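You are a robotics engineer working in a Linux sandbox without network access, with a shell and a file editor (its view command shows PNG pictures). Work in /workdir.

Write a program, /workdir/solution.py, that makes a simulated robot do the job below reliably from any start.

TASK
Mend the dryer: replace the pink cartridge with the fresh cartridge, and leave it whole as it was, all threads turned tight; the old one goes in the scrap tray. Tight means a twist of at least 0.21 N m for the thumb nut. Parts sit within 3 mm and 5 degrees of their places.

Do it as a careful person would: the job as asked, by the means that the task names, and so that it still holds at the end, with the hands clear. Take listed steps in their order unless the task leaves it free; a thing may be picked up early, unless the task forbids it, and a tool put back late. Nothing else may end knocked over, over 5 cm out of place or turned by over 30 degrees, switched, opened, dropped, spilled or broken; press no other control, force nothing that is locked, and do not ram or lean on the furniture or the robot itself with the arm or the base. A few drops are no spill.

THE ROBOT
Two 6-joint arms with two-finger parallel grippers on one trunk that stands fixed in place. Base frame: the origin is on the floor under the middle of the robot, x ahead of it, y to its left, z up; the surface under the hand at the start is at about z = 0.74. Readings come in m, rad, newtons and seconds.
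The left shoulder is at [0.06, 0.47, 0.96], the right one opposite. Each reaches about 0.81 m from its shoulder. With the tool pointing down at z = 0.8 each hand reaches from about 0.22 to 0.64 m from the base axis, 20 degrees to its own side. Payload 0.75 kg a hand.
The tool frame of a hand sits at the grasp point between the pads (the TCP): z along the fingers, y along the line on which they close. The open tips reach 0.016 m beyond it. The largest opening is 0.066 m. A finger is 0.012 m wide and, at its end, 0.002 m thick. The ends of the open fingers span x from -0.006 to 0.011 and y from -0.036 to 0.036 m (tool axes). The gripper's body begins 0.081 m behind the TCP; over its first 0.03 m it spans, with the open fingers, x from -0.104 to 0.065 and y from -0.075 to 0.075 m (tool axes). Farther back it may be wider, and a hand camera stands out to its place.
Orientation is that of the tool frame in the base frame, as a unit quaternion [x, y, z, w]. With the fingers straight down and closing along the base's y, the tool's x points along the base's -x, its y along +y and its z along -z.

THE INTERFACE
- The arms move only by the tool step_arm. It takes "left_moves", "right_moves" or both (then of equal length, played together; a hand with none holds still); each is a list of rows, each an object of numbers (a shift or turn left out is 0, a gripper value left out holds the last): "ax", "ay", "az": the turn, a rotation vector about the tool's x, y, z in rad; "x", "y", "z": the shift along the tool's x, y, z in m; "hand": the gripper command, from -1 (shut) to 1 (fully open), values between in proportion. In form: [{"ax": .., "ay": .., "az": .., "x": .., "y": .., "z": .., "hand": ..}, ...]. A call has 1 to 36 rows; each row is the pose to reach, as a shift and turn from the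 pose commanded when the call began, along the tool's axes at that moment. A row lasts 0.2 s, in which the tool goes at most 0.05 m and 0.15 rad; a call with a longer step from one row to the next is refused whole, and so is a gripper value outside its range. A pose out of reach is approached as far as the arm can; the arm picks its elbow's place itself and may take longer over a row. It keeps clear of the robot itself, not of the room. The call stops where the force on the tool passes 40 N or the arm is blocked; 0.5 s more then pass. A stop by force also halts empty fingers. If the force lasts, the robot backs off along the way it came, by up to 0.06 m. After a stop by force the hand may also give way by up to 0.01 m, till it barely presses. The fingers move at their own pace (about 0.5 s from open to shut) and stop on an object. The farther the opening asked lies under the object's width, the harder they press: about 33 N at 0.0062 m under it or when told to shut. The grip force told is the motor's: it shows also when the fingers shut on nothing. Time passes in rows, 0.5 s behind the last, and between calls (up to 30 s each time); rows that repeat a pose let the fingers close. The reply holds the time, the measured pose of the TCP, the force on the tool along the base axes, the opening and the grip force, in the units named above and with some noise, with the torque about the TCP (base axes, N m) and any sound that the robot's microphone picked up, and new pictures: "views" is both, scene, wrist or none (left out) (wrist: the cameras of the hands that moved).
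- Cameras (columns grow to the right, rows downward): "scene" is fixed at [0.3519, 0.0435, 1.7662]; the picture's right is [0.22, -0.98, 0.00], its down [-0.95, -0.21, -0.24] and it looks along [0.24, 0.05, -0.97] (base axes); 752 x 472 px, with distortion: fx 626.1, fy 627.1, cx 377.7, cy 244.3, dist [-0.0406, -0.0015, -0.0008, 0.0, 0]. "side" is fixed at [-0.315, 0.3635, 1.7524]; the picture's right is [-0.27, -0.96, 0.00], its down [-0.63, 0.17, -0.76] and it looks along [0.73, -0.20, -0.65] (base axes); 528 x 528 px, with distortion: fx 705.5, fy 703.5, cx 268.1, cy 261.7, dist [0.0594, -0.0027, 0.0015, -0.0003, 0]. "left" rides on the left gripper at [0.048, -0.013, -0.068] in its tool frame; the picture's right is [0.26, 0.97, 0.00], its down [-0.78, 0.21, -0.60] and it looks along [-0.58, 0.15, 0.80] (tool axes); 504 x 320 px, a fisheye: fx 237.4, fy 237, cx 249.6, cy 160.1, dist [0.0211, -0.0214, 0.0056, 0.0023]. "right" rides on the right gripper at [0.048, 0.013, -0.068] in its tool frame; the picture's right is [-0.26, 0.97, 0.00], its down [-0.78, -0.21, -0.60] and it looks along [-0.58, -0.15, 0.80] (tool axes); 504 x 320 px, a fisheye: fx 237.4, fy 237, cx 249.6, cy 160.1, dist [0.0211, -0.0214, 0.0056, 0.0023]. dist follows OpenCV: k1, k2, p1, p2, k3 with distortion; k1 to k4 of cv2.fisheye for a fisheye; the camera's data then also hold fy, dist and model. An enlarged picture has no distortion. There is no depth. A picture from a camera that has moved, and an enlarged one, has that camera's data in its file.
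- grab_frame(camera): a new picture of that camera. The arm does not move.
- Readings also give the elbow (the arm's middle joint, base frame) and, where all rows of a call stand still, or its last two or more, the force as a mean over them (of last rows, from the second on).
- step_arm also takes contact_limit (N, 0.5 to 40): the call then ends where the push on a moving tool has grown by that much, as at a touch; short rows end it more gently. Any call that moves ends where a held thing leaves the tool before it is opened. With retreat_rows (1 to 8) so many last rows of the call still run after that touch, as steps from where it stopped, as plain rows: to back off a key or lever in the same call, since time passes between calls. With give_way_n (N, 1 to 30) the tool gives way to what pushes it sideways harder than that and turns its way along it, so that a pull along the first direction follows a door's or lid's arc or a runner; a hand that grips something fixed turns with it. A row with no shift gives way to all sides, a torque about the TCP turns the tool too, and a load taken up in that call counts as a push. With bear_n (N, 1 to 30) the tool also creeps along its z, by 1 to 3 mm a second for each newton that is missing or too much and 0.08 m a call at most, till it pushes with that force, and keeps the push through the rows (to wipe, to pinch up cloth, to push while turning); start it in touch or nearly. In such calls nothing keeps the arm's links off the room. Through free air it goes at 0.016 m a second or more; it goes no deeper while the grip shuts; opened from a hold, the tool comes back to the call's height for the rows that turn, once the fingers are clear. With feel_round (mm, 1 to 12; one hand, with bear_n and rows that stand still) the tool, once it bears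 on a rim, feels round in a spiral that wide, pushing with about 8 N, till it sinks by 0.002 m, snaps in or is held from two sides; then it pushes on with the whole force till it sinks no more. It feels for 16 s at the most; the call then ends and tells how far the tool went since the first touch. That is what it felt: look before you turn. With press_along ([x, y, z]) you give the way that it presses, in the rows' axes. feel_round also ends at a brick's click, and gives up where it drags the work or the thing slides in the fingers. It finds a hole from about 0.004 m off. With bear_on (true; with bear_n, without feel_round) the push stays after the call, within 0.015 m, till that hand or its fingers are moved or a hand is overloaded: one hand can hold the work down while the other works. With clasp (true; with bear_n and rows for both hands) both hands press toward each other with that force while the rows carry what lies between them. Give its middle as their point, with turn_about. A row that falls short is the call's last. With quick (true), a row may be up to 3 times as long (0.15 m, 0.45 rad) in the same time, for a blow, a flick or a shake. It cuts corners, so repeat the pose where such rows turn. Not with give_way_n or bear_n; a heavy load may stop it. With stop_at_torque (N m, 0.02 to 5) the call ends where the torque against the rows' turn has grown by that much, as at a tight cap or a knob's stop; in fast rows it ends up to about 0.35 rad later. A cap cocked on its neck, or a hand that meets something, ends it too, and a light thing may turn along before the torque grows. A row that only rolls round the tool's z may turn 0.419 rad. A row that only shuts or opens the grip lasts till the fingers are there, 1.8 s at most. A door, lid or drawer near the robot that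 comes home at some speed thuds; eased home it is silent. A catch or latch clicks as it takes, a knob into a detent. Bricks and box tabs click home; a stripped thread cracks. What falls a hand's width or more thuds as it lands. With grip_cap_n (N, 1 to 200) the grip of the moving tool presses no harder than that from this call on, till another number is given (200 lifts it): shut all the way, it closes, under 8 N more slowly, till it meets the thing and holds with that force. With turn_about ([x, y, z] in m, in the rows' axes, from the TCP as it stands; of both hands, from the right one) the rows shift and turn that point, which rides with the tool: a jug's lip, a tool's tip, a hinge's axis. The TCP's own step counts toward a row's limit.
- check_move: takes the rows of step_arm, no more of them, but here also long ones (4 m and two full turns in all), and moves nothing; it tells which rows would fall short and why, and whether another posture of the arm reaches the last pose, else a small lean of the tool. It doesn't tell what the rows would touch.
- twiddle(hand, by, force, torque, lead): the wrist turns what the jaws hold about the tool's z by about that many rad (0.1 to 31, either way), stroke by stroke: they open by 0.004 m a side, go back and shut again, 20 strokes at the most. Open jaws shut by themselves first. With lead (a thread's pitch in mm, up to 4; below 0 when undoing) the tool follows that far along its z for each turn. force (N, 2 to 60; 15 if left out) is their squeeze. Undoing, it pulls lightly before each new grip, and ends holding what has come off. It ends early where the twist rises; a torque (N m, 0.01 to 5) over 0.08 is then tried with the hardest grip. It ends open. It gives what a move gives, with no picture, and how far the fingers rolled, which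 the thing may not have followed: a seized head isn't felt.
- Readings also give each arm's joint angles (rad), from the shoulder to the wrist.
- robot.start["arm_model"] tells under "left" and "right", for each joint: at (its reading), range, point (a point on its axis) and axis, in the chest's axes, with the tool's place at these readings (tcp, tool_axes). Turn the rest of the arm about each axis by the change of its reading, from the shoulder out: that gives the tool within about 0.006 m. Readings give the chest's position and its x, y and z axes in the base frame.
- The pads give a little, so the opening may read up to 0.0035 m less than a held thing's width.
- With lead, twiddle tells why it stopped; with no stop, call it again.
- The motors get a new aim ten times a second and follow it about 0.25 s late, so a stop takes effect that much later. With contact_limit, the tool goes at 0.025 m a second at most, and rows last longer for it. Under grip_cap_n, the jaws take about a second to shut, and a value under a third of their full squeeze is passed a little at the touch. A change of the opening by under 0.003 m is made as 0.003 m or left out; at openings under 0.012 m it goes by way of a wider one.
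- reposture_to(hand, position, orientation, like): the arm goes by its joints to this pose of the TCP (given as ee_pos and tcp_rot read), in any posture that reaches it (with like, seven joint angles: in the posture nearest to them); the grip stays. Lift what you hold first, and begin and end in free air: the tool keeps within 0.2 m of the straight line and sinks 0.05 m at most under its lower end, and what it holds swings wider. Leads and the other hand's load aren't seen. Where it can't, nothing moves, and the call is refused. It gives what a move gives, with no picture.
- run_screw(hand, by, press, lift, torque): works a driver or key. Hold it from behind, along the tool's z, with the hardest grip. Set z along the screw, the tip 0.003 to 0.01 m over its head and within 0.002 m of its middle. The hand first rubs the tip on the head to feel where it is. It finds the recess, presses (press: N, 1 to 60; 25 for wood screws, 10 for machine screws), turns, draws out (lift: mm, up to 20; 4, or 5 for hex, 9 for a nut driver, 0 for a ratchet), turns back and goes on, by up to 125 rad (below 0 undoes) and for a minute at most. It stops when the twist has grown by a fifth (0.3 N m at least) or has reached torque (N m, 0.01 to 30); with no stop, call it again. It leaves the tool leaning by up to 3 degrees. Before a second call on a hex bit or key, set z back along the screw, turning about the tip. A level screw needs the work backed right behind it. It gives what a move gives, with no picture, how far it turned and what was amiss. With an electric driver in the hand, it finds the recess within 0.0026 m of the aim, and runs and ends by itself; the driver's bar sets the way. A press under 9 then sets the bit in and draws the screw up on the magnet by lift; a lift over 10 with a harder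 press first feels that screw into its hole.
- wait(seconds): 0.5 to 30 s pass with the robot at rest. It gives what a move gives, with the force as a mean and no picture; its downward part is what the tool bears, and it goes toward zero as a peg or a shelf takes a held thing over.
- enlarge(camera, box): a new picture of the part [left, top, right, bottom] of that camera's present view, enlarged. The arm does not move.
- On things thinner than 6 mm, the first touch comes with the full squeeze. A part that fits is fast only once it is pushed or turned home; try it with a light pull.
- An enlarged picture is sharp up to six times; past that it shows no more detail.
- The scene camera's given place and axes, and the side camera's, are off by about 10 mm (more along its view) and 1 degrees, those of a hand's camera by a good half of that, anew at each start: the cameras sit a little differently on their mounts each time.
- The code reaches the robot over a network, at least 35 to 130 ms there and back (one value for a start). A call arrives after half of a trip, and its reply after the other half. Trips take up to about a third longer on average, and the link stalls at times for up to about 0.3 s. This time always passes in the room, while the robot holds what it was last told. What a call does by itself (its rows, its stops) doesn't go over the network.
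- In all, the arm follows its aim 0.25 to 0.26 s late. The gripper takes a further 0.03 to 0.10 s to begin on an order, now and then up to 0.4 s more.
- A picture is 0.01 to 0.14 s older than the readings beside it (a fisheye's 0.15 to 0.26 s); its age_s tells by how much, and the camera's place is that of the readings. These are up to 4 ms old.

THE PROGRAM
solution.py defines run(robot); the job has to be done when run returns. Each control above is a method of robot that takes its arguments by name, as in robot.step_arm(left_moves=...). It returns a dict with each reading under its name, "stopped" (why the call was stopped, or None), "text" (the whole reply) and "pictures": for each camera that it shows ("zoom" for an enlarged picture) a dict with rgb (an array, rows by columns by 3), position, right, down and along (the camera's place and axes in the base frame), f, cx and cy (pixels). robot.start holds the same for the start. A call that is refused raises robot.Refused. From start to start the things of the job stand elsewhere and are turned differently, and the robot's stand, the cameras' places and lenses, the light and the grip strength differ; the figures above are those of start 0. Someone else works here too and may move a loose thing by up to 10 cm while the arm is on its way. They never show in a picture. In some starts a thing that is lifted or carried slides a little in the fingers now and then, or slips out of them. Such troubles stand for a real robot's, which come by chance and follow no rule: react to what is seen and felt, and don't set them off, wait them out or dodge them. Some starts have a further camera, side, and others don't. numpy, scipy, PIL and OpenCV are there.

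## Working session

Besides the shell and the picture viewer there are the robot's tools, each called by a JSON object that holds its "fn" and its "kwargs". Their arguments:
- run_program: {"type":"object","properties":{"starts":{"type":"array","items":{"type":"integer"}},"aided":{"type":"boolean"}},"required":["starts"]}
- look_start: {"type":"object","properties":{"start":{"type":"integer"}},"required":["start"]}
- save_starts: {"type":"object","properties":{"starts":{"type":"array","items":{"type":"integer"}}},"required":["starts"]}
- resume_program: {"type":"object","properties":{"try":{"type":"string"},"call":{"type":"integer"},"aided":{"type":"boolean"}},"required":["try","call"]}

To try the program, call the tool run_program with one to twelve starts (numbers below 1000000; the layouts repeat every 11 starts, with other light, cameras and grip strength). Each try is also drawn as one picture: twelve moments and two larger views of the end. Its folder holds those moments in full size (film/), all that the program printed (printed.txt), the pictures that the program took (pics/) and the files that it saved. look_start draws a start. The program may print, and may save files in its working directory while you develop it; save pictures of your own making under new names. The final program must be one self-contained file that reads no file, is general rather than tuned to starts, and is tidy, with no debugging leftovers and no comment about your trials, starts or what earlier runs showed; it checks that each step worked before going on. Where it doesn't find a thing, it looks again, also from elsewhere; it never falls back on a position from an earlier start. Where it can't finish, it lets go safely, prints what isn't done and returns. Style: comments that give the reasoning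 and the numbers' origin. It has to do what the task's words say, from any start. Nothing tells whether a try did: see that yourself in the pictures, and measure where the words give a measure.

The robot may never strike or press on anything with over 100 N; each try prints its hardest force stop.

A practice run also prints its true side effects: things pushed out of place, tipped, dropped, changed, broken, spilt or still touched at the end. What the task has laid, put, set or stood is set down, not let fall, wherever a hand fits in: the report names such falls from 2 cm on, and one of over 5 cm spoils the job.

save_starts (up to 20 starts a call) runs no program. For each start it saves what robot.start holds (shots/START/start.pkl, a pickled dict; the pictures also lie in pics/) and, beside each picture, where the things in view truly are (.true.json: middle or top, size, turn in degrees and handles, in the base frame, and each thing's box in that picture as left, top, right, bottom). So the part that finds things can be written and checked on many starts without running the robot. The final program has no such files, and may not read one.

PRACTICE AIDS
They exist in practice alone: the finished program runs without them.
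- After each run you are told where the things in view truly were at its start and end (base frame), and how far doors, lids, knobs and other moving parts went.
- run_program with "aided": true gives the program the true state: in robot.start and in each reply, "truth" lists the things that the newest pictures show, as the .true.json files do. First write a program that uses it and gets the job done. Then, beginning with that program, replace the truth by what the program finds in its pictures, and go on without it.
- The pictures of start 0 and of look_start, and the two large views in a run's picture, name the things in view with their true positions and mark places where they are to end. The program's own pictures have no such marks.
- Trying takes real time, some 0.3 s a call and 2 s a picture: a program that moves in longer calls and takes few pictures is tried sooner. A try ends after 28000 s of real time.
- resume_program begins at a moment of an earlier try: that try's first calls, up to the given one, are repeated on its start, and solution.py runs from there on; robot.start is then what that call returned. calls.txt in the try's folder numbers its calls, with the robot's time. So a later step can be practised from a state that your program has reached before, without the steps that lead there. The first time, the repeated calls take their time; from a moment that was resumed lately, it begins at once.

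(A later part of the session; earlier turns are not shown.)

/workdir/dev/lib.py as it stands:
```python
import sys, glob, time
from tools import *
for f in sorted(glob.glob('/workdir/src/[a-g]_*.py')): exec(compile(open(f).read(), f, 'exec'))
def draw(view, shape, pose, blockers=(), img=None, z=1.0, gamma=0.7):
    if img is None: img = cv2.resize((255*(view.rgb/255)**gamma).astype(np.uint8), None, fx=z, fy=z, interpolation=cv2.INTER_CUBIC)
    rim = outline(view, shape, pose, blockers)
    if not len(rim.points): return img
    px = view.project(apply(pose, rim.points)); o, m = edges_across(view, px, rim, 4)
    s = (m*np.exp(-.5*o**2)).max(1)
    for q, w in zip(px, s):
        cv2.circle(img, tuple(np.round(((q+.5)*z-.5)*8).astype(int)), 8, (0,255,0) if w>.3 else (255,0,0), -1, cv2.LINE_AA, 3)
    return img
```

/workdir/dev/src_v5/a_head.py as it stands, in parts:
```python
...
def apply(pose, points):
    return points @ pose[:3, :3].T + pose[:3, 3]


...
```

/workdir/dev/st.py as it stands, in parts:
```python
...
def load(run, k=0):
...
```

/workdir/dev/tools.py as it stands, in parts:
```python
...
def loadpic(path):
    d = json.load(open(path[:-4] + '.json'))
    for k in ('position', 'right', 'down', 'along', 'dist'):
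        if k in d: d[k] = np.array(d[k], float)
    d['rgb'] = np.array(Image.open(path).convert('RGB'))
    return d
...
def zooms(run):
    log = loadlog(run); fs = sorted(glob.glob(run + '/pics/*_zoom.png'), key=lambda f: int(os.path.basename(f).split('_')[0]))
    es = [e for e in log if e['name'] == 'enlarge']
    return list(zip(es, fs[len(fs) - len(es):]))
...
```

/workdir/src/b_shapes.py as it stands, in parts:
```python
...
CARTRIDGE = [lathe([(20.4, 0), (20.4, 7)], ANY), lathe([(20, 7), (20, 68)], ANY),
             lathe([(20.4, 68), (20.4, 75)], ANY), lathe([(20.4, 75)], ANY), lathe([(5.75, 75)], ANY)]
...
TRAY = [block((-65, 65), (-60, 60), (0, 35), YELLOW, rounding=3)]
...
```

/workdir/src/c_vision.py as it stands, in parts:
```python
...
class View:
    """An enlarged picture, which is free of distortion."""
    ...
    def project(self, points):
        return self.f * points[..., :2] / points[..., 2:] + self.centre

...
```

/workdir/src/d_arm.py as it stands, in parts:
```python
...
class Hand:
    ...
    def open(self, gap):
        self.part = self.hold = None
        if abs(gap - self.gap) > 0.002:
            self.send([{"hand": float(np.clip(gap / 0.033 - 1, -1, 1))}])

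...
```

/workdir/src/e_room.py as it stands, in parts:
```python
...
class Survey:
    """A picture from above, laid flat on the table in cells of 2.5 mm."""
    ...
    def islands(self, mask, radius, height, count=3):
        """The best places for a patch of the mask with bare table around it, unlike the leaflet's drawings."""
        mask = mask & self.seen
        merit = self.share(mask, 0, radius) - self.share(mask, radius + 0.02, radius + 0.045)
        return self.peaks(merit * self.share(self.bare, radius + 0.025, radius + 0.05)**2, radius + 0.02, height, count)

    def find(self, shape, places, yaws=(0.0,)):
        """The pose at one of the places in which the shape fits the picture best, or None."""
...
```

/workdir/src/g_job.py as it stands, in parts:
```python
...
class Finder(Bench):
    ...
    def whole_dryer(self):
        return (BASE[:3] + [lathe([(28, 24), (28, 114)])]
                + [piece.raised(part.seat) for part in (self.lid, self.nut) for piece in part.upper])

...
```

```bash
cd /workdir && sed -n 290,621p src/g_job.py; cat dev/foot.py
```

```text
                hand.relax()
                hand.line(grasp)
        before = part.pose
        self.sight_part(hand, part)
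        hand.settle(carried(grasp, before, part.pose), within=0.0006 if part is self.nut else 0.001)
        if part is self.nut and part.on_rod:
            self.unscrew(hand)
        else:
            self.pinch(hand, part)
        part.on_rod = False
        self.raise_part(hand, grip.source)
        return True

    def pinch(self, hand, part):
        hold = inv(hand.pose) @ part.pose
        hand.shut()
        if not -0.005 < hand.gap - part.width < 0.002:  # the pads give by up to 3.5 mm
            raise Trouble(f"the fingers did not close on the {part.name}")
        hold[1, 3] -= apply(hold, UP * part.grip)[1]
        hand.part, hand.hold = part, hold
        part.unproven.clear()

    def raise_part(self, hand, place):
        foot = place.pose[:3, 3] + UP * self.lift(hand.part, place)
        for _ in range(3):
            rest = foot - (hand.pose @ hand.hold)[:3, 3]
            if rest[2] < 0.004:
                break
            hand.line(moved(hand.pose, rest if place.kind == "rod" else UP * rest[2]), 0.008)
            self.sight_hold(hand, hand.look())

    # ---- putting down

    def lower(self, hand, goal, stride):
        """Takes the part straight down to the tool's goal, unless something bears it first.  Friction
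        hides a light touch in the force reading, but the hand stays behind its aim, with about
        1 N per mm.  In free air, too, it sticks for a step or two, but not for four."""
        foot, heights, stuck, free = hand.hold[:3, 3], [hand.pose[2, 3]], False, max(0, hand.borne)
        while (miss := hand.miss(goal, foot))[2] < -0.001:
            step = 0.002 if stuck else np.clip(-miss[2], 0.002, stride)
            if step > 0.004:
                hand.line(moved(goal, -UP * (miss[2] + step)))
            else:
                hand.creep(np.r_[0.7 * miss[:2], -step], foot, stuck)  # a full correction would overshoot
            heights.append(hand.pose[2, 3])
            stuck = heights[-2] - heights[-1] < step / 2
            if len(heights) > 4 and heights[-5] - heights[-1] < 0.0022 or stuck and hand.borne > free + 14:
                return False
        return True

    def let_go(self, hand):
        part = hand.part
        opening = self.opening(part)
        hand.relax()
        part.pose = hand.pose @ hand.hold
        hand.open(opening)
        hand.line(backed(hand.pose, self.standoff(part)))

    def tray_has_moved(self):
        """Whether the scene camera sees more than 4 square cm of yellow off the tray's place."""
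        top = Survey(self.overview())
        around = apply(inv(self.tray), np.dstack([top.grid, np.zeros(top.CELLS)]))[..., :2]
        off = (abs(around) > 0.095).any(2) & (norm(around, axis=2) < 0.2) & ~self.survey.yellow
        return (top.yellow & off).sum() * top.CELL**2 > 0.0004

    def set_down(self, hand, place):
        part = hand.part
        for place in [place] + self.tray_places() * (place.kind == "tray"):
            if posture := self.posture(hand, part, hand.hold, place):
                break
        else:
            raise Trouble(f"the {part.name} sits too crooked in the fingers for its place")
        self.travel(hand, moved(posture.tool, UP * self.lift(part, place)))
        if place.kind == "tray" and self.tray_has_moved():
            raise Trouble("the tray has been moved")
        before = posture.tool @ hand.hold
        self.sight_hold(hand, hand.look())
        tool = carried(posture.tool, posture.tool @ hand.hold, before)
        hand.line(moved(tool, UP * self.lift(part, place)))
        if self.lower(hand, moved(tool, UP * 0.014), 0.006) and self.lower(hand, moved(tool, -UP * 0.025), 0.003):
            raise Trouble(f"nothing bears the {part.name}")
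        if hand.pose[2, 3] > tool[2, 3] + 0.024:
            self.survey.room[norm(self.survey.grid - place.pose[:2, 3], axis=2) < 0.08] = 0
            raise Trouble(f"something is in the way of the {part.name}")
        self.let_go(hand)
        if place.kind == "fallen":
            part.lost = True
        else:
            part.pose, part.doubt = standing(np.r_[part.pose[:2, 3], place.pose[2, 3]]), SEEN_CLOSE
            self.sight_part(hand, part)

    # ---- onto the rod

    def over_rod(self, hand, tool, height):
        """The tool pose, turned as little as may be, that holds the part upright on the rod's axis."""
        return carried(tool, tool @ hand.hold, moved(self.dryer, UP * height))

    def sight_both(self, hand):
        """The pose of the held part, from a look at it and at the dryer."""
        view = hand.look()
        if not (self.sight_hold(hand, view) and self.sight_dryer(hand, view)):
            raise Trouble(f"the {hand.part.name} and the dryer are not to be seen together")
        return hand.pose @ hand.hold

    def line_up(self, hand, tool, shift):
        """Brings the part's foot just over the rod, looking until the camera has nothing more to correct."""
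        for _ in range(4):
            tool = self.over_rod(hand, tool, ROD_TOP + 0.006)
            hand.settle(moved(tool, shift), hand.hold[:3, 3], 0.001)
            believed = hand.pose @ hand.hold
            if norm((self.sight_both(hand) - believed)[:2, 3]) < 0.0005:
                break
        return tool

    def thread_on(self, hand):
        """Gets the part's hole over the rod's tip.  After a miss it aims to three sides, by about the play
        of the tip in the hole; then it looks anew and aims wider."""
        part, fixes = hand.part, len(hand.fixes)
        posture = self.posture(hand, part, hand.hold, self.seat(part))
        if not posture:
            raise Trouble(f"the {part.name} sits too crooked in the fingers for the rod")
        play = min(part.bore - 0.003, 0.003)
        for width, side in itertools.product((0.8, 1.2, 1.6), range(4)):
            if side == 0:  # from beside the rod the camera sees the rod's tip, which the part hides later
                del hand.fixes[fixes:]
                tool = self.over_rod(hand, posture.tool, self.OVER_ROD)
                self.travel(hand, moved(tool, tool[:3, :2] @ (-0.005, -0.045 * np.sign(hand.eye[1, 3]))))
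                self.sight_both(hand)
            hand.line(self.over_rod(hand, tool, self.OVER_ROD))
            if part is self.nut:
                hand.check_hold(self.wind_to(hand, self.ROLL))
                tool = hand.pose
            shift = turn(UP * 2.1 * (side + 1.25 * width))[:, 0] * width * play * (side > 0)
            tool = self.line_up(hand, tool, shift)
            if self.lower(hand, moved(self.over_rod(hand, tool, ROD_TOP - 0.011), shift), 0.002):
                if part is self.nut:
                    raise Trouble("the nut passes the rod by")
                return tool
            if self.on_tip(self.sight_both(hand)):
                return tool
        raise Trouble(f"the {part.name} does not go onto the rod")

    def on_tip(self, pose):
        """Whether the rod's tip is in a part's hole.  The nut sinks 3 mm before the thread takes it;
        a part that has missed stays within 1 mm of the top."""
        aside, height = self.on_dryer(pose)
        return aside < 0.003 and height < ROD_TOP - 0.0015

    def mount(self, hand):
        part = hand.part
        tool = self.thread_on(hand)
        if part is not self.nut:
            self.slide_home(hand, tool)
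        elif norm(hand.hold[:2, 3]) < 0.0012:  # off the wrist's axis, it is turned only after a new grip
            hand.check_hold(self.wind_to(hand, -self.ROLL, 0.25))
        self.let_go(hand)
        part.on_rod, part.doubt = True, ON_THE_ROD
        part.pose = moved(self.dryer, UP * self.on_dryer(part.pose)[1])

    def slide_home(self, hand, tool):
        """Lowers the part onto its seat; where it hangs on a rim, it is tried 1.2 mm to another side."""
        part = hand.part
        for attempt in range(5):
            shift = 0.0012 * (attempt > 0) * np.array([np.cos(attempt * 1.6), np.sin(attempt * 1.6), 0])
            home = moved(self.over_rod(hand, tool, part.seat), shift)
            if attempt:
                hand.line(moved(home, UP * (hand.pose[2, 3] - home[2, 3] + 0.004)))
            if self.lower(hand, moved(home, UP * 0.014), 0.008):
                self.lower(hand, moved(home, -UP * 0.008), 0.002)
            self.sight_hold(hand, hand.look())
            if self.on_dryer(hand.pose @ hand.hold)[1] < part.seat + 0.0025:
                return
        if self.on_dryer(hand.pose @ hand.hold)[1] > part.seat + 0.012:
            raise Trouble(f"the {part.name} sticks on the rod")

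    def secure(self, part):
        """Checks a part on the rod against the task's 3 mm, and tightens the nut.  At that height
        a part lies flat on its seat: 5 degrees of tilt would lift its middle by more than 2 mm."""
        grip = next(self.grips(part, self.place_of(part), True), None)
        if not grip or self.approach(part, grip) is None:
            return False
        if part is self.nut:
            return self.on_tip(part.pose) and self.tighten(grip.hand)
        aside, height = self.on_dryer(part.pose)
        return aside < 0.003 and abs(height - part.seat) < 0.0025

    # ---- the thread

    def wind_to(self, hand, roll, stride=0.4, **options):
        """Turns the wrist to an angle that grows the way a nut comes off."""
        return hand.roll(-hand.chain.roll_way * hand.joints[5] - roll, stride, **options)

    def centre_on_nut(self, hand, height):
        """Sets the open hand upright on the rod's axis, with the nut's foot at this height."""
        tool = frame(swing(hand.pose[:3, 2], -UP) @ hand.pose[:3, :3])
        hand.settle(moved(tool, self.dryer[:3, 3] + UP * (height + nominal_hold(self.nut, 0)[2, 3])))
        self.nut.pose = moved(self.dryer, UP * height)

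    def comes_away(self, hand):
        """Pulls with 7 mm of the arm's spring.  On the thread the nut gives 0.4 mm at most."""
        start = hand.pose
        hand.line(moved(start, UP * 0.007))
        if hand.pose[2, 3] - start[2, 3] > 0.002:
            return True
        hand.relax()
        return False

    def unscrew(self, hand):
        height = self.on_dryer(self.nut.pose)[1]
        for _ in range(14):  # it takes six turns, or seven strokes
            hand.open(self.nut.width + 0.012)
            hand.check_hold(self.wind_to(hand, -self.ROLL))
            self.centre_on_nut(hand, height)
            self.pinch(hand, self.nut)
            hand.check_hold(self.wind_to(hand, self.ROLL))
            if self.comes_away(hand):
                return
            height = min(height + self.PITCH * self.ROLL / np.pi, ROD_TOP - 0.002)
        raise Trouble("the nut does not come off")

    def regrip_nut(self, hand):
        """Winds the open hand back for a new stroke.  Tells the wrist's friction, read as it ran free."""
        hand.open(self.nut.width + 0.012)
        hand.check_hold(self.wind_to(hand, self.ROLL))
        friction = abs(hand.torque[2])
        self.sight_part(hand, self.nut)
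        self.centre_on_nut(hand, self.on_dryer(self.nut.pose)[1])
        self.pinch(hand, self.nut)
        return friction

    def tighten(self, hand):
        """Runs the nut down until the twist rises, then on in small steps; tells whether it is tight
        on its seat.  The seat gives 0.3 N m a radian.  Near 0.4 N m the fingers ride over the nut's
        corners; then they take a new grip."""
        frictions, best = [], 0.0
        for stroke in range(12):
            frictions.append(self.regrip_nut(hand))
            above = self.on_dryer(self.nut.pose)[1] - self.nut.seat
            if above > 0.005:  # not yet a turn on the thread
                if stroke > 3:
                    break
                self.lower(hand, moved(hand.pose, -UP * 0.01), 0.002)
            stopped = self.wind_to(hand, -self.ROLL, 0.25, stop_at_torque=0.2)
            hand.relax()
            if stopped and above < 0.0025:
                break
        for _ in range(5 if stopped and above < 0.0025 else 0):
            frictions.append(self.regrip_nut(hand))
            twists, gap = [0.0], hand.gap
            while best < self.TIGHT and len(twists) < 40 and hand.gap > gap - 0.0012 and twists[-1] > max(twists) - 0.1:
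                hand.check_hold(hand.roll(0.07))
                twists.append(hand.torque[2] - np.median(frictions))
                best = max(best, np.mean(twists[-2:]))  # a single reading is 0.02 N m unsure
            if best >= self.TIGHT:
                break
        hand.open(self.opening(self.nut))
        hand.line(backed(hand.pose, self.standoff(self.nut)))
        self.twist = best
        return best > 0.27

    # ---- the whole

    def carry(self, leg):
        if leg.place.kind == "rod":
            self.mount(leg.grip.hand)
        else:
            self.set_down(leg.grip.hand, leg.place)

    def get_clear(self, hand, part):
        """After a mishap: stands down what the hand still carries, or opens it and takes it up."""
        for _ in range(3):
            try:
                if hand.part and not part.on_rod:
                    held = hand.pose @ hand.hold
                    self.raise_part(hand, Place("rod" if self.on_dryer(held)[0] < 0.03 else "table", held))
                    self.carry(self.aside(part, [Grip(0, hand, 0, hand.hold, None)]))
                elif hand.pose[2, 3] < hand.chain.shoulder[2] + 0.07:
                    hand.open(max(hand.gap, self.opening(part)))
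                    hand.line(moved(hand.pose, UP * 0.04))
                return
            except Trouble as trouble:
                print(f"While getting clear: {trouble}")
        if hand.part:
            self.lower(hand, moved(hand.pose, UP * (TABLE_Z - hand.pose[2, 3])), 0.004)
            self.let_go(hand)

    def bring(self, part, goal):
        """Gets a part onto the "table", into the "tray" or onto the "rod", whatever happens on the way."""
        for _ in range(14):
            sure = not part.lost or self.search(part) or goal == "tray"  # what is in doubt is put in place anew
            fixes = [len(hand.fixes) for hand in self.hands]
            try:
                if sure and self.place_of(part).kind == goal and (goal != "rod" or self.secure(part)):
                    return
                leg = self.plan(part, goal)
                if self.pick(part, leg.grip):
                    self.carry(leg)
            except Trouble as trouble:
                print(f"Trying again: {trouble}")
                for hand, count in zip(self.hands, fixes):
                    self.get_clear(hand, part)
                    del hand.fixes[count:]  # they may stem from a false sighting
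                part.lost, part.on_rod = True, False
        raise Trouble(f"the {part.name} would not go to the {goal}")

    def work(self):
        self.look_round()
        self.meet_dryer()
        self.map_room()
        while self.steps:
            part, goal = self.steps[0]
            part.lost = len(self.steps) == 1  # the last step is a second look, since someone else works here too
            self.bring(part, goal)
            self.steps.pop(0)

    def withdraw(self):
        for hand in self.hands:
            try:
                self.hover(hand)
            except Trouble as trouble:
                print(f"The {hand.side} hand is not parked: {trouble}")


def run(robot):
    job = Job(robot)
    try:
        job.work()
    except Trouble as trouble:
        print(f"Giving up: {trouble}")
        for part, goal in dict.fromkeys(job.steps):
            print(f"Not done: the {part.name} to the {goal}")
    job.withdraw()


# ================= development only
import pickle, sys, time, os, traceback
np.set_printoptions(precision=2, suppress=True, linewidth=190)
class Rec:
    def __init__(s, robot):
        s.r = robot; s.start = robot.start; s.Refused = robot.Refused; s.n = 0; s.log = []; s.truth = {}; s.clock = 0
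        s._add('start', {}, robot.start)
    def _add(s, name, kw, rep):
        d = {k: v for k, v in rep.items() if k != 'pictures'}
        d['pictures'] = {c: {k: v for k, v in p.items() if k != 'rgb'} for c, p in rep.get('pictures', {}).items()}
        s.log.append(dict(n=s.n, name=name, kw=kw, rep=d, tag='')); s.clock = rep.get('clock', s.clock)
        if rep.get('stopped'): print('   [%d] STOP' % s.n, rep['stopped'])
        for k in rep:
            if 'sound' in k and rep[k]: print('   [%d] SOUND' % s.n, rep[k])
    def __getattr__(s, name):
        f = getattr(s.r, name)
        def g(**kw):
            s.n += 1; rep = f(**kw); s._add(name, kw, rep); return rep
        return g
REC = JOB = None
def _draw(view, shape, pose, blockers, label):
    if not hasattr(view, 'dbg'):
        view.dbg = np.ascontiguousarray((255 * (view.rgb / 255) ** .7).astype(np.uint8)); view.name = 'dbg/%03d.jpg' % REC.n; view.k = 0
        cv2.putText(view.dbg, str(REC.n), (440, 14), 0, .5, (255, 255, 0), 1)
    rim = outline(view, shape, pose, blockers)
    if len(rim.points):
        px = view.project(apply(pose, rim.points)); o, m = edges_across(view, px, rim, 4)
        for q, w in zip(px, (m * np.exp(-.5 * o ** 2)).max(1)):
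            cv2.circle(view.dbg, tuple(np.round(q * 8).astype(int)), 7, (0, 255, 0) if w > .3 else (255, 0, 0), -1, cv2.LINE_AA, 3)
    view.k += 1; cv2.putText(view.dbg, label, (4, 14 * view.k), 0, .45, (0, 0, 0), 1); cv2.imwrite(view.name, view.dbg[..., ::-1])
def _name(shape):
    for n, s in (('nut', NUT), ('lid', LID), ('jacket', JACKET), ('cart', CARTRIDGE), ('tray', TRAY)):
        if shape[0] is s[0]: return n
    return 'base' if shape is BASE else 'fingers' if len(shape) == 2 else 'dryer'
FITS = []
_match = match
def match(view, shape, expected, doubt, blockers=(), **k):
    f = _match(view, shape, expected, doubt, blockers, **k)
    if k.get('tries', 8):
        d = untwist(inv(expected) @ f.pose); d = np.r_[(f.pose - expected)[:3, 3] * 1000, np.degrees(angle_between(f.pose[:3, 2], expected[:3, 2]))]
        print('      [%d] fit %s %.2f' % (REC.n, _name(shape), f.score), d.round(1)); _draw(view, shape, f.pose, blockers, '%s %.2f' % (_name(shape), f.score))
        FITS.append(dict(n=REC.n, name=_name(shape), pose=f.pose, score=f.score, expected=expected, doubt=doubt, held=len(blockers) == 1, bl=[(p, [(q.points, q.opaque) for q in s]) for p, s in blockers]))
    return f
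_try = Job.try_pose; _best = {}
def try_pose(self, view, part, pose, leaning):
    s, p = _try(self, view, part, pose, leaning); n = view.__dict__.setdefault('n', REC.n)
    if s > _best.get(n, (-9,))[0]:
        _best[n] = (s, p, view, part)
    return s, p
Job.try_pose = try_pose
def _flush(j, part):
    for n, (s, p, view, part) in _best.items():
        print('      [%d] spot %s %.2f' % (n, part.name, s), (part.middle(p) * 1e3).round(0), 'tilt %.0f' % np.degrees(angle_between(p[:3, 2], UP)))
        k, REC.n = REC.n, n; _draw(view, part.shape(p), inv(view.pose) @ p, [], '%s %.2f' % (part.name, s)); REC.n = k
    _best.clear()
    return '%s %s tilt %.0f %s' % (j.place_of(part).kind, (part.middle() * 1e3).round(0), np.degrees(angle_between(part.pose[:3, 2], UP)), 'LEANING' * (part.doubt is LEANING))
def _fmt(a):
    if isinstance(a, Hand): return a.side[0].upper()
    if isinstance(a, Part): return a.name.split()[0]
    if isinstance(a, Leg): return 'Leg(%.2f %s %s)' % (a.cost, _fmt(a.grip), _fmt(a.place))
    if isinstance(a, Grip): return '%s lean %.0f' % (a.hand.side, np.degrees(a.lean))
    if isinstance(a, Place): return a.kind + _fmt(a.pose)
    if isinstance(a, np.ndarray): return str((a[:3, 3] * 1000).round(1) if a.shape == (4, 4) else (a * 1000).round(1) if a.ndim == 1 else '')
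    if isinstance(a, float): return '%.4f' % a
    if isinstance(a, (list, View)): return ''
    return str(a)
def _wrap(cls, name, after=None, before=False):
    f = getattr(cls, name, None)
    if f is None: return
    def g(self, *a, **k):
        if before: print('[%d t%.0f] %s' % (REC.n, REC.clock, name), *map(_fmt, a), flush=True)
        t = time.process_time(); r = f(self, *a, **k)
        if after: print('    [%d] %s ->' % (REC.n, name), _fmt(r), after(self, *a), '(%.0fs)' % (time.process_time() - t) if time.process_time() - t > 3 else '', flush=True)
        return r
    setattr(cls, name, g)
def _foot(j, h, *a):
    if not h.part: return 'tcp', ((h.pose[:3, 3] - j.dryer[:3, 3]) * 1000).round(1).tolist()
    P = h.pose @ h.hold; return 'foot %s tilt %s' % (((P[:3, 3] - j.dryer[:3, 3]) * 1000).round(1), np.degrees(P[:2, 2]).round(1))
for n in ('bring', 'pick', 'set_down', 'mount', 'search', 'unscrew', 'tighten', 'get_clear'): _wrap(Job, n, before=True)
_wrap(Job, 'plan', lambda j, *a: ''); _wrap(Job, 'secure', lambda j, *a: ''); _wrap(Job, 'search', _flush); _wrap(Job, 'tighten', lambda j, *a: j.twist); _wrap(Job, 'tray_has_moved', lambda j: '')
_wrap(Job, 'sight_hold', lambda j, h, v: 'pinch %s tilt %s gap %.1f' % ((apply(h.hold, UP * h.part.grip) * 1000).round(1), np.degrees(h.hold[:2, 2]).round(1), h.gap * 1000))
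_wrap(Job, 'sight_part', lambda j, h, p, *a: '%s %s tilt %.1f err %s' % (_fmt(p), ((p.pose[:3, 3] - j.dryer[:3, 3]) * 1000).round(1), np.degrees(angle_between(p.pose[:3, 2], UP)), (h.error * [1e3, 1e3, 1e3, 57.3, 57.3, 57.3]).round(1)))
_wrap(Job, 'sight_dryer', lambda j, h, v: 'err %s' % (h.error * [1e3, 1e3, 1e3, 57.3, 57.3, 57.3]).round(2))
STEPS = []
_creep = Hand.creep
def creep(self, shift, point, pressing=False):
    a = apply(self.pose, point); _creep(self, shift, point, pressing); d = apply(self.pose, point) - a
    STEPS.append((shift, d))
Hand.creep = creep
_lower = Job.lower
def lower(self, hand, goal, stride):
    STEPS.clear(); return _lower(self, hand, goal, stride)
Job.lower = lower
_wrap(Job, 'lower', lambda j, h, *a: _foot(j, h) + ' dz ' + ' '.join('%.1f' % (-d[2] * 1e3) for s, d in STEPS) + ' lat ' + ' '.join('%.1f' % (norm(s[:2]) / .7 * 1e3) for s, d in STEPS))
for n in ('line_up', 'comes_away', 'sight_both'): _wrap(Job, n, _foot)
_run = run
def run(robot):
    global REC, JOB
    REC = Rec(robot); out = sys.stdout; sys.stdout = open('out.txt', 'w'); os.makedirs('dbg', exist_ok=True)
    init = Job.__init__
    def grab(self, r):
        global JOB
        JOB = self; init(self, r)
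    Job.__init__ = grab
    bring = Job.bring
    def saving(self, part, goal):
        rs = self.robot; self.robot = self.left.robot = self.right.robot = None; sv = self.survey
        state = dict(parts=[(p.pose, p.on_rod, p.doubt) for p in self.parts], dryer=self.dryer, tray=self.tray, scene=self.scene, fixtures=[p.points for p in self.fixtures], foreign=np.packbits(self.foreign), clutter=np.packbits(self.clutter), covered=np.packbits(self.covered),
                     hands=[{k: getattr(h, k) for k in ('command', 'eye', 'eye_known', 'error', 'fixes')} for h in (self.left, self.right)], start=REC.start)
        self.robot = self.left.robot = self.right.robot = rs
        pickle.dump(state, open('state_%d.pkl' % REC.n, 'wb'))
        if not os.path.exists('survey.pkl'): pickle.dump(dict(rgb=sv.view.rgb.astype(np.uint8), f=sv.view.f, cx=sv.view.centre[0], cy=sv.view.centre[1], position=sv.view.pose[:3, 3], right=sv.view.pose[:3, 0], down=sv.view.pose[:3, 1], along=sv.view.pose[:3, 2]), open('survey.pkl', 'wb'))
        return bring(self, part, goal)
    Job.bring = saving
    try: (globals().get('main') or _run)(REC)
    except Exception: print(traceback.format_exc()); print('CRASH')
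    finally:
        pickle.dump(REC.log, open('log.pkl', 'wb')); pickle.dump(FITS, open('fits.pkl', 'wb')); JOB and _best and _flush(JOB, JOB.nut); print('cpu %.0f' % time.process_time()); sys.stdout.flush(); sys.stdout = out
        print(''.join([l for l in open('out.txt') if not l.startswith((' ', '['))][-9:]))
def restore(robot, run, n):
    st = pickle.load(open('/workdir/runs/%s/state_%d.pkl' % (run, n), 'rb'))
    now = robot.step_arm(left_moves=[dict(x=0.)], right_moves=[dict(x=0.)])
    robot.start = st['start']; j = Job(robot)
    j.survey = Survey(View(pickle.load(open('/workdir/runs/%s/survey.pkl' % run, 'rb'))))
    for p, v in zip(j.parts, st['parts']): p.pose, p.on_rod = v[:2]; p.doubt = ON_THE_ROD if p.on_rod else SEEN_FROM_AFAR
    j.dryer, j.tray, j.fixtures = st['dryer'], st['tray'], [Piece(p * 1000) for p in st['fixtures']]
    j.foreign, j.clutter, j.covered = (np.unpackbits(st[k]).reshape(Survey.CELLS) > 0 for k in ('foreign', 'clutter', 'covered'))
    j.scene = j.survey.view.pose
    if 'offset' in st:
        j.scene = j.survey.view.pose = moved(j.scene, st['offset'] * (1, 1, 0)); j.survey = Survey(j.survey.view)
        if j.dryer[0, 1] < 0: j.dryer = j.dryer @ standing(np.zeros(3), np.pi)
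    for h, d in zip((j.left, j.right), st['hands']): h.__dict__.update(d); h.take_readings(now)
    return j
```

```bash
cd /workdir && ls runs | tail -3; ls runs/034* | head -40; cat dev/t87.py; cat dev/truth.txt | head -30; cat dev/t83.py; cat dev/st.py dev/o.py dev/r.py
```

```text
034_start29
034_start30
034_start31
runs/034_start19:
calls.txt
dbg
film
film.png
fits.pkl
log.pkl
out.txt
pics
printed.txt
solution.py
state_101.pkl
state_137.pkl
state_172.pkl
state_215.pkl
state_308.pkl
state_368.pkl
state_429.pkl
state_560.pkl
state_9.pkl
survey.pkl

runs/034_start21:
calls.txt
dbg
film
film.png
fits.pkl
log.pkl
out.txt
pics
printed.txt
solution.py
state_133.pkl
state_173.pkl
state_210.pkl
state_305.pkl
state_355.pkl
state_404.pkl
state_526.pkl
from st import *
import re
np.set_printoptions(precision=0)
TR={}
for line in open('/workdir/dev/truth.txt'):
    k,*v=line.split(); TR[k]=np.array(v,float).reshape(3,2)
for run,(d,f,t) in TR.items():
    r='/workdir/runs/'+run; st=pickle.load(open(sorted(glob.glob(r+'/state_*.pkl'),key=lambda f:int(f.split('_')[-1][:-4]))[0],'rb'))
    off=st['scene'][:3,3]-st['start']['pictures']['scene']['position']; e=st['dryer'][:2,3]*1e3-d
    print(run,'offset',off[:2]*1e3,'dryer err',e,'fresh',st['parts'][4][0][:2,3]*1e3-f-e,'tray',st['tray'][:2,3]*1e3-t-e,'cam',st['scene'][:3,3]*1e3)
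034_start19 521 264 600 138 404 55
034_start21 521 264 641 179 381 40
034_start22 556 228 660 149 602 -74
034_start23 556 228 631 107 458 56
034_start24 556 229 654 140 596 -128
034_start27 556 228 690 166 496 -7
034_start25 450 334 384 252 346 27
034_start26 486 299 480 187 504 -8
034_start28 486 299 598 150 518 -41
034_start29 556 299 597 191 467 -19
034_start30 521 264 600 137 404 55
034_start31 486 299 525 191 437 -27
from st import *
run=sys.argv[1]; j=load(run); r='/workdir/runs/'+run; top=j.survey
im=top.rgb.astype(np.uint8).copy(); a=im.copy(); a[~top.bare]=a[~top.bare]*[1,.5,.5]; a[j.clutter]=a[j.clutter]*[.3,.3,1]+[0,0,0]
Z=[f for e,f in zooms(r) if e['kw']['camera']=='scene']; s2=Survey(View(loadpic(Z[1]),top.view.pose)).rgb.astype(np.uint8)
ims=[x[20:330,140:640][::-1,::-1] for x in (im,a,s2)]+[cv2.resize(cv2.imread(r+'/dbg/%03d.jpg'%int(n))[...,::-1],(500,500)) for n in sys.argv[2:]]
tile(ims,3)
from lib import *
def load(run, k=0):
    r='/workdir/runs/'+run; st=pickle.load(open(sorted(glob.glob(r+'/state_*.pkl'),key=lambda f:int(f.split('_')[-1][:-4]))[k],'rb'))
    class R: start=st['start']
    j=Job(R); j.survey=Survey(View(pickle.load(open(r+'/survey.pkl','rb')))); j.dryer,j.tray=st['dryer'],st['tray']
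    s0=pickle.load(open(sorted(glob.glob(r+'/state_*.pkl'),key=lambda f:int(f.split('_')[-1][:-4]))[0],'rb'))
    for p,v in zip(j.parts,s0['parts']): p.pose,p.on_rod=v[:2]
    Z=[f for e,f in zooms(r) if e['kw']['camera']=='scene']
    j.overview=lambda: View(loadpic(Z[1]),j.survey.view.pose); j.map_room()
    for p,v in zip(j.parts,st['parts']): p.pose,p.on_rod=v[:2]
    for h,d in zip(j.hands,st['hands']): h.__dict__.update(d)
    return j
def go(j,part,goal):
    s=''; t=time.time()
    for k in range(6):
        if j.place_of(part).kind==goal: break
        try: leg=j.plan(part,goal)
        except Trouble as e: s+=' FAIL'; break
        part.pose=leg.place.pose; part.on_rod=leg.place.kind=='rod'; tilt=np.degrees(angle_between(part.pose[:3,2],UP))
        s+=' %s%.0f c%.1f %s%s;'%(leg.grip.hand.side[0],np.degrees(leg.grip.lean),leg.cost,leg.place.kind if leg.place.kind!='fallen' else '%.0fdeg'%tilt,'' if part.on_rod else str((part.pose[:2,3]*100).round().astype(int)))
        if leg.place.kind=='fallen':
            rest=0 if tilt<80 else min(part.rests,key=lambda r:abs(r-np.radians(tilt))); part.pose=part.resting(np.r_[part.middle()[:2],TABLE_Z],rest,np.arctan2(part.pose[1,2],part.pose[0,2]))
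    return s+' %.0fs'%(time.time()-t)
RUNS='021_start0 021_start1 021_start2 025_start3 021_start4 021_start5 021_start6 025_start7 025_start8 026_start9 025_start10'.split()
if __name__=='__main__':
  for i in map(int,sys.argv[1:]):
    j=load(RUNS[i]); print(i,*[part.name[:3]+go(j,part,goal) for part,goal in ((j.nut,'table'),(j.lid,'table'),(j.jacket,'table'),(j.pink,'tray'),(j.fresh,'rod'))],flush=True)
import sys,re
run,a,b=sys.argv[1],int(sys.argv[2]),int(sys.argv[3]); n=0; fit=''
for l in open('/workdir/runs/%s/out.txt'%run):
    m=re.search(r'\[(\d+)[\] ]',l)
    if m: n=int(m.group(1))
    if not a<=n<=b: continue
    l=re.sub(r' +',' ',l.strip()).replace('[ ','[').replace(' ]',']').replace(' -> None','').replace(' -> True','+').replace(' -> False','-')
    m=re.match(r'\[\d+\] fit (\w+) (\S+)',l)
    if m and len(sys.argv)<5: fit+=' '+m.group(2); continue
    if 'sight_dryer+' in l and len(sys.argv)<5: continue
    print(l[:230]+(' {%s}'%fit.strip() if fit else '')); fit=''
# recovery digest: r.py run...
import sys,re,glob
for run in sorted(sum([glob.glob('/workdir/runs/%s*'%a) for a in sys.argv[1:]],[])):
    print('==',run[14:]); on=False; spots=[]
    for l in open(run+'/out.txt'):
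        l=re.sub(r' +',' ',l.strip()).replace('[ ','[').replace(' ]',']').replace(' -> None','').replace('. ',' ').replace('.]',']')
        if 'DROP' in l or 'Trying' in l or 'While' in l or 'Not done' in l or 'Error' in l or 'STOP' in l and 'torque grew' not in l:
            on=True
            if 'slipped out' not in l: print(l[:130])
        elif ' bring ' in l: on=False
        elif on and ' spot ' in l: spots.append(re.search(r' (-?\d\.\d\d) ',l).group(1))
        elif on and re.search(r'\] search ->|\] search (rod|table|tray|fallen)|TRUE|plan ->|secure -> False',l): print(' ',l[:110], ' '.join(spots)); spots=[]
```

```bash
cd /workdir/dev && python3 t87.py; head -12 ../runs/034_start30/out.txt | cut -c1-200; cat lib.py | head -40; python3 t83.py 034_start30 $(ls ../runs/034_start30/dbg | head -2 | sed 's/.jpg//')
```

```text
034_start19 offset [-1.  2.] dryer err [1. 2.] fresh [-1. -0.] tray [-1.  4.] cam [ 416.  -99. 1741.]
034_start21 offset [11.  5.] dryer err [-1. -4.] fresh [-0.  1.] tray [-1.  2.] cam [ 346.  -15. 1805.]
034_start22 offset [ 10. -10.] dryer err [-1.  6.] fresh [-2.  0.] tray [1. 4.] cam [ 236.    9. 1729.]
034_start23 offset [8. 5.] dryer err [-2. -0.] fresh [ 0. -1.] tray [-1. -0.] cam [ 314.   21. 1775.]
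034_start24 offset [  4. -15.] dryer err [-1.  4.] fresh [ 2. -2.] tray [-0. -8.] cam [ 528. -295. 1764.]
034_start27 offset [  9. -13.] dryer err [1. 3.] fresh [-5.  3.] tray [2. 6.] cam [ 181.  140. 1733.]
034_start25 offset [-0. -5.] dryer err [-1. -2.] fresh [-0. -1.] tray [ 2. -1.] cam [ 375. -133. 1909.]
034_start26 offset [-14.   1.] dryer err [ 1. -1.] fresh [0. 1.] tray [3. 4.] cam [ 261. -171. 1702.]
034_start28 offset [-15. -11.] dryer err [1. 0.] fresh [3. 4.] tray [7. 1.] cam [ 291. -118. 1750.]
034_start29 offset [-16.  17.] dryer err [-0. -1.] fresh [-2. -0.] tray [-8.  2.] cam [ 324. -121. 1799.]
034_start30 offset [ -3. -15.] dryer err [-0.  2.] fresh [ -5. -13.] tray [-16.  18.] cam [ 420. -270. 1839.]
034_start31 offset [  9. -10.] dryer err [0. 3.] fresh [1. 1.] tray [0. 2.] cam [ 435. -280. 1857.]
      [21] fit fingers 0.66 [-2.1  0.6 -7.3  0.3]
      [24] fit dryer 0.46 [-7.4 -8.3 -3.1  3. ]
      [24] fit dryer 0.42 [-7.4 -8.3 -3.1  3.1]
[25 t42] bring nut table
    [25] plan -> Leg(1.52 left lean 0 table[380. 380. 740.])  
[25 t42] pick nut left lean 0
      [30] fit base 0.40 [2.2 2.2 1.1 0.1]
    [30] sight_dryer -> True err [-1.85 -0.59 -0.13 -2.5  -1.49 -1.61] 
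      [30] fit nut 0.62 [0.2 0.  0.6 0.9]
    [30] sight_part -> None nut [  0.1   0.1 135.1] tilt 0.0 err [-2.  -0.7 -0.1 -2.5 -1.5 -1.6] 
      [37] fit base 0.46 [ 0.1  0.1 -0.1  0.3]
    [37] sight_dryer -> True err [-2.93 -1.05 -0.25 -2.37 -1.86 -1.41] 
import sys, glob, time
from tools import *
for f in sorted(glob.glob('/workdir/src/[a-g]_*.py')): exec(compile(open(f).read(), f, 'exec'))
def draw(view, shape, pose, blockers=(), img=None, z=1.0, gamma=0.7):
    if img is None: img = cv2.resize((255*(view.rgb/255)**gamma).astype(np.uint8), None, fx=z, fy=z, interpolation=cv2.INTER_CUBIC)
    rim = outline(view, shape, pose, blockers)
    if not len(rim.points): return img
    px = view.project(apply(pose, rim.points)); o, m = edges_across(view, px, rim, 4)
    s = (m*np.exp(-.5*o**2)).max(1)
    for q, w in zip(px, s):
        cv2.circle(img, tuple(np.round(((q+.5)*z-.5)*8).astype(int)), 8, (0,255,0) if w>.3 else (255,0,0), -1, cv2.LINE_AA, 3)
    return img
```

View /workdir/pics/m.png

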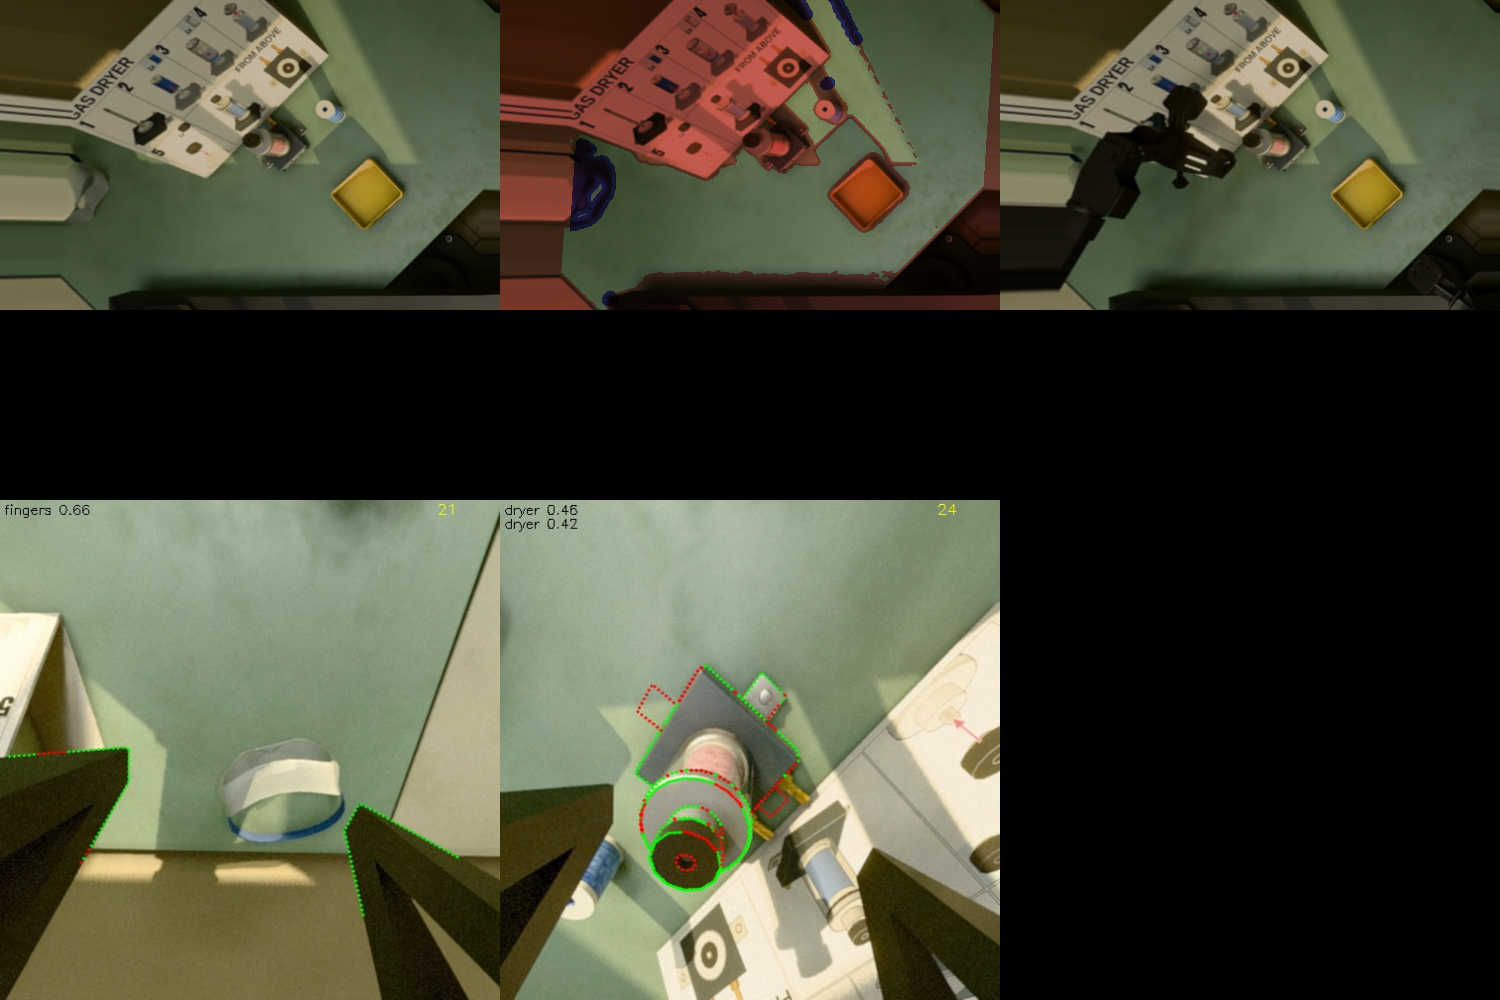

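```bash
cd /workdir/dev && cat tools.py | head -50; cat > t88.py <<'E'
from st import *
run=sys.argv[1]; j=load(run); r='/workdir/runs/'+run
Z=[f for e,f in zooms(r) if e['kw']['camera']=='scene']
v=View(loadpic(Z[0])); top=Survey(v)
navy = (top.blue > 0.12) & (top.light < -0.45) & (top.red < 0.08)
pl=top.islands(navy, 0.05, 0.024); print(np.array(pl)*1e3)
d=top.find(j.whole_dryer(), pl, np.arange(8) * np.pi / 8); print(d[:3,3]*1e3, np.degrees(np.arctan2(d[1,0],d[0,0])))
blue = top.azure & (norm(top.grid - d[:2, 3], axis=2) > 0.065)
f=top.find(CARTRIDGE, top.islands(blue, 0.02, 0.04)); print(f[:3,3]*1e3)
t=top.find(TRAY, top.islands(top.yellow, 0.06, 0.02, 1), np.arange(8) * np.pi / 8); print(t[:3,3]*1e3)
img=None; z=4
for s,p in ((j.whole_dryer(),d),(CARTRIDGE,f),(TRAY,t)): img=draw(v,s,inv(v.pose)@p,img=img,z=z)
c=(v.project(apply(inv(v.pose),(d[:3,3]+t[:3,3]+f[:3,3])/3))*z).astype(int); print(v.size,v.f)
cv2.imwrite('/workdir/pics/m.png',img[max(0,c[1]-380):c[1]+380,max(0,c[0]-450):c[0]+450,::-1])
E
python3 t88.py 034_start30
```

```text
import numpy as np, json, pickle, cv2, glob, os
from PIL import Image
np.set_printoptions(precision=4, suppress=True, linewidth=170)
def loadpic(path):
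    d = json.load(open(path[:-4] + '.json'))
    for k in ('position', 'right', 'down', 'along', 'dist'):
        if k in d: d[k] = np.array(d[k], float)
    d['rgb'] = np.array(Image.open(path).convert('RGB'))
    return d
def loadlog(run): return pickle.load(open(run + '/log.pkl', 'rb'))
def back(p, uv, z):
    d = p['along'] + p['right'] * (uv[0] - p['cx']) / p['f'] + p['down'] * (uv[1] - p['cy']) / p['f']
    return p['position'] + d * (z - p['position'][2]) / d[2]
def tile(ims, cols, out='/workdir/pics/m.png', w=None):
    if w: ims = [cv2.resize(i, (w, int(i.shape[0] * w / i.shape[1])), interpolation=cv2.INTER_AREA) for i in ims]
    H = max(i.shape[0] for i in ims); W = max(i.shape[1] for i in ims)
    rows = (len(ims) + cols - 1) // cols
    M = np.zeros((H * rows, W * min(cols, len(ims)), 3), np.uint8)
    for k, i in enumerate(ims):
        M[k // cols * H:k // cols * H + i.shape[0], k % cols * W:k % cols * W + i.shape[1]] = i
    Image.fromarray(M).save(out)
def zooms(run):
    log = loadlog(run); fs = sorted(glob.glob(run + '/pics/*_zoom.png'), key=lambda f: int(os.path.basename(f).split('_')[0]))
    es = [e for e in log if e['name'] == 'enlarge']
    return list(zip(es, fs[len(fs) - len(es):]))
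def plot(x, y, c=None, size=(310, 280), ylim=None, xlim=None, title='', line=False):
    x, y = np.asarray(x, float), np.asarray(y, float); W, H = size; im = np.full((H, W, 3), 255, np.uint8)
    xl = xlim or (x.min(), x.max() + 1e-9); yl = ylim or (y.min(), y.max() + 1e-9)
    px = lambda v: 38 + (v - xl[0]) / (xl[1] - xl[0]) * (W - 46); py = lambda v: H - 18 - (v - yl[0]) / (yl[1] - yl[0]) * (H - 34)
    def ticks(a, b):
        s = 10 ** np.floor(np.log10((b - a) / 3)); s *= [k for k in (1, 2, 5, 10) if (b - a) / (s * k) < 8][0]; return np.arange(np.ceil(a / s), np.floor(b / s) + 1) * s
    for t in ticks(*xl): cv2.line(im, (int(px(t)), 14), (int(px(t)), H - 18), (220,) * 3); cv2.putText(im, '%g' % round(t, 4), (int(px(t)) - 10, H - 4), 0, .35, (0, 0, 0))
    for t in ticks(*yl): cv2.line(im, (38, int(py(t))), (W - 8, int(py(t))), (220,) * 3); cv2.putText(im, '%g' % round(t, 4), (1, int(py(t)) + 4), 0, .35, (0, 0, 0))
    for k, (a, b) in enumerate(zip(px(x), py(y))):
        col = (0, 0, 0) if c is None else tuple(int(v) for v in c[k]); cv2.circle(im, (int(a), int(b)), 2, col, -1)
        if line and k: cv2.line(im, (int(px(x[k - 1])), int(py(y[k - 1]))), (int(a), int(b)), col)
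    cv2.putText(im, title, (40, 11), 0, .4, (0, 0, 0)); return im
[[427.4105 317.2269 740.    ]]Traceback (most recent call last):
  File "/workdir/dev/t88.py", line 7, in <module>
    d=top.find(j.whole_dryer(), pl, np.arange(8) * np.pi / 8); print(d[:3,3]*1e3, np.degrees(np.arctan2(d[1,0],d[0,0])))
                                                                     ~^^^^^^
TypeError: 'NoneType' object is not subscriptable
```

```bash
cd /workdir && ls shots | wc -l; ls shots | tr '\n' ' '; ls shots/$(ls shots | head -1) shots/$(ls shots | head -1)/pics; grep -l "shots" dev/*.py | tr '\n' ' '; cat dev/ed.py
```

```text
20
0 1 10 11 12 13 14 15 16 17 18 19 2 3 4 5 6 7 8 9 shots/0:
pics
start.pkl

shots/0/pics:
000_left.json
000_left.png
000_left.true.json
000_right.json
000_right.png
000_right.true.json
000_scene.json
000_scene.png
000_scene.true.json
000_side.json
000_side.png
000_side.true.json
dev/e5.py dev/e6.py dev/e7.py dev/t10.py dev/t12.py dev/t14.py dev/t15.py dev/t4.py dev/t53.py def sub(p,a,b):
    p='/workdir/src/'+p if '/' not in p else p
    s=open(p).read(); assert s.count(a)==1,(p,a,s.count(a)); open(p,'w').write(s.replace(a,b))
def between(p,a,b,new):
    """replace from the start of a up to (not including) b"""
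    p='/workdir/src/'+p if '/' not in p else p
    s=open(p).read(); assert s.count(a)==1,(p,a,s.count(a)); i=s.index(a); j=s.index(b,i+1) if b else len(s); open(p,'w').write(s[:i]+new+s[j:])
```

```bash
cd /workdir && cat dev/t53.py; python3 -c "
import json; d=json.load(open('shots/0/pics/000_scene.true.json')); print(json.dumps(d)[:1800])"
```

```text
from lib import *
import json
from PIL import Image
for i in (3,4,6):
  for cam in ('scene','side'):
    fs=glob.glob('/workdir/shots/%d/pics/*%s.png'%(i,cam))
    if not fs: continue
    f=fs[0]; c=json.load(open(f[:-4]+'.json')); im=np.array(Image.open(f).convert('RGB'))
    R=np.array([c['right'],c['down'],c['along']]); K=np.array([[c['f'],0,c['cx']],[0,c.get('fy',c['f']),c['cy']],[0,0,1]])
    for x,z,col in ((0.18,0.82,(255,0,0)),(0.18,0.80,(0,255,0)),(0.18,0.76,(255,255,0))):
        P=np.array([(x,y,z) for y in np.arange(-0.5,0.6,0.03)])
        p=cv2.projectPoints((P-c['position'])@R.T,np.zeros(3),np.zeros(3),K,np.array(c['dist']))[0][:,0]
        for u,v in p:
            if 0<u<1000 and 0<v<1000: cv2.circle(im,(int(u),int(v)),1,col,-1)
    Image.fromarray(im).save('/tmp/tr_%d_%s.png'%(i,cam))
ims=[Image.open(f) for f in sorted(glob.glob('/tmp/tr_*'))][:4]
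W=Image.new('RGB',(1500,1060))
for k,a in enumerate(ims): W.paste(a,((k%2)*752,(k//2)*530))
W.save('/workdir/pics/m.png')
{"time_s": 0.0, "things": [{"name": "fresh cartridge", "centre": [0.66, 0.149, 0.777], "size": [0.04, 0.038, 0.075], "yaw": 43.0, "tilt": 0, "foot_top_z": [0.74, 0.815], "box": [356, 182, 381, 220]}, {"name": "clear jacket", "centre": [0.556, 0.229, 0.809], "size": [0.056, 0.055, 0.09], "yaw": -45.0, "tilt": 0, "foot_top_z": [0.764, 0.854], "box": [290, 238, 326, 270]}, {"name": "dryer lid", "centre": [0.556, 0.229, 0.862], "size": [0.058, 0.058, 0.028], "yaw": -45.0, "tilt": 0, "foot_top_z": [0.848, 0.876], "box": [281, 220, 320, 258]}, {"name": "thumb nut", "centre": [0.556, 0.229, 0.884], "size": [0.032, 0.032, 0.016], "yaw": -45.0, "tilt": 0, "foot_top_z": [0.876, 0.892], "box": [287, 222, 310, 245]}, {"name": "pink cartridge", "centre": [0.556, 0.229, 0.808], "size": [0.04, 0.038, 0.075], "yaw": -45.0, "tilt": 0, "foot_top_z": [0.771, 0.846], "box": [297, 248, 320, 264]}, {"name": "gel tray", "top": [0.602, -0.074, 0.744], "size": [0.124, 0.114], "yaw": -33.0}, {"name": "leaflet", "centre": [0.773, 0.352, 0.873], "size": [0.42, 0.193, 0.265], "yaw": -54.0, "tilt": 0, "foot_top_z": [0.74, 1.005], "box": [82, -5, 401, 219]}, {"name": "safety goggles", "centre": [0.45, 0.731, 0.777], "size": [0.164, 0.159, 0.076], "yaw": -30.0, "tilt": 1, "foot_top_z": [0.739, 0.816], "box": [32, 269, 50, 284]}]}
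```

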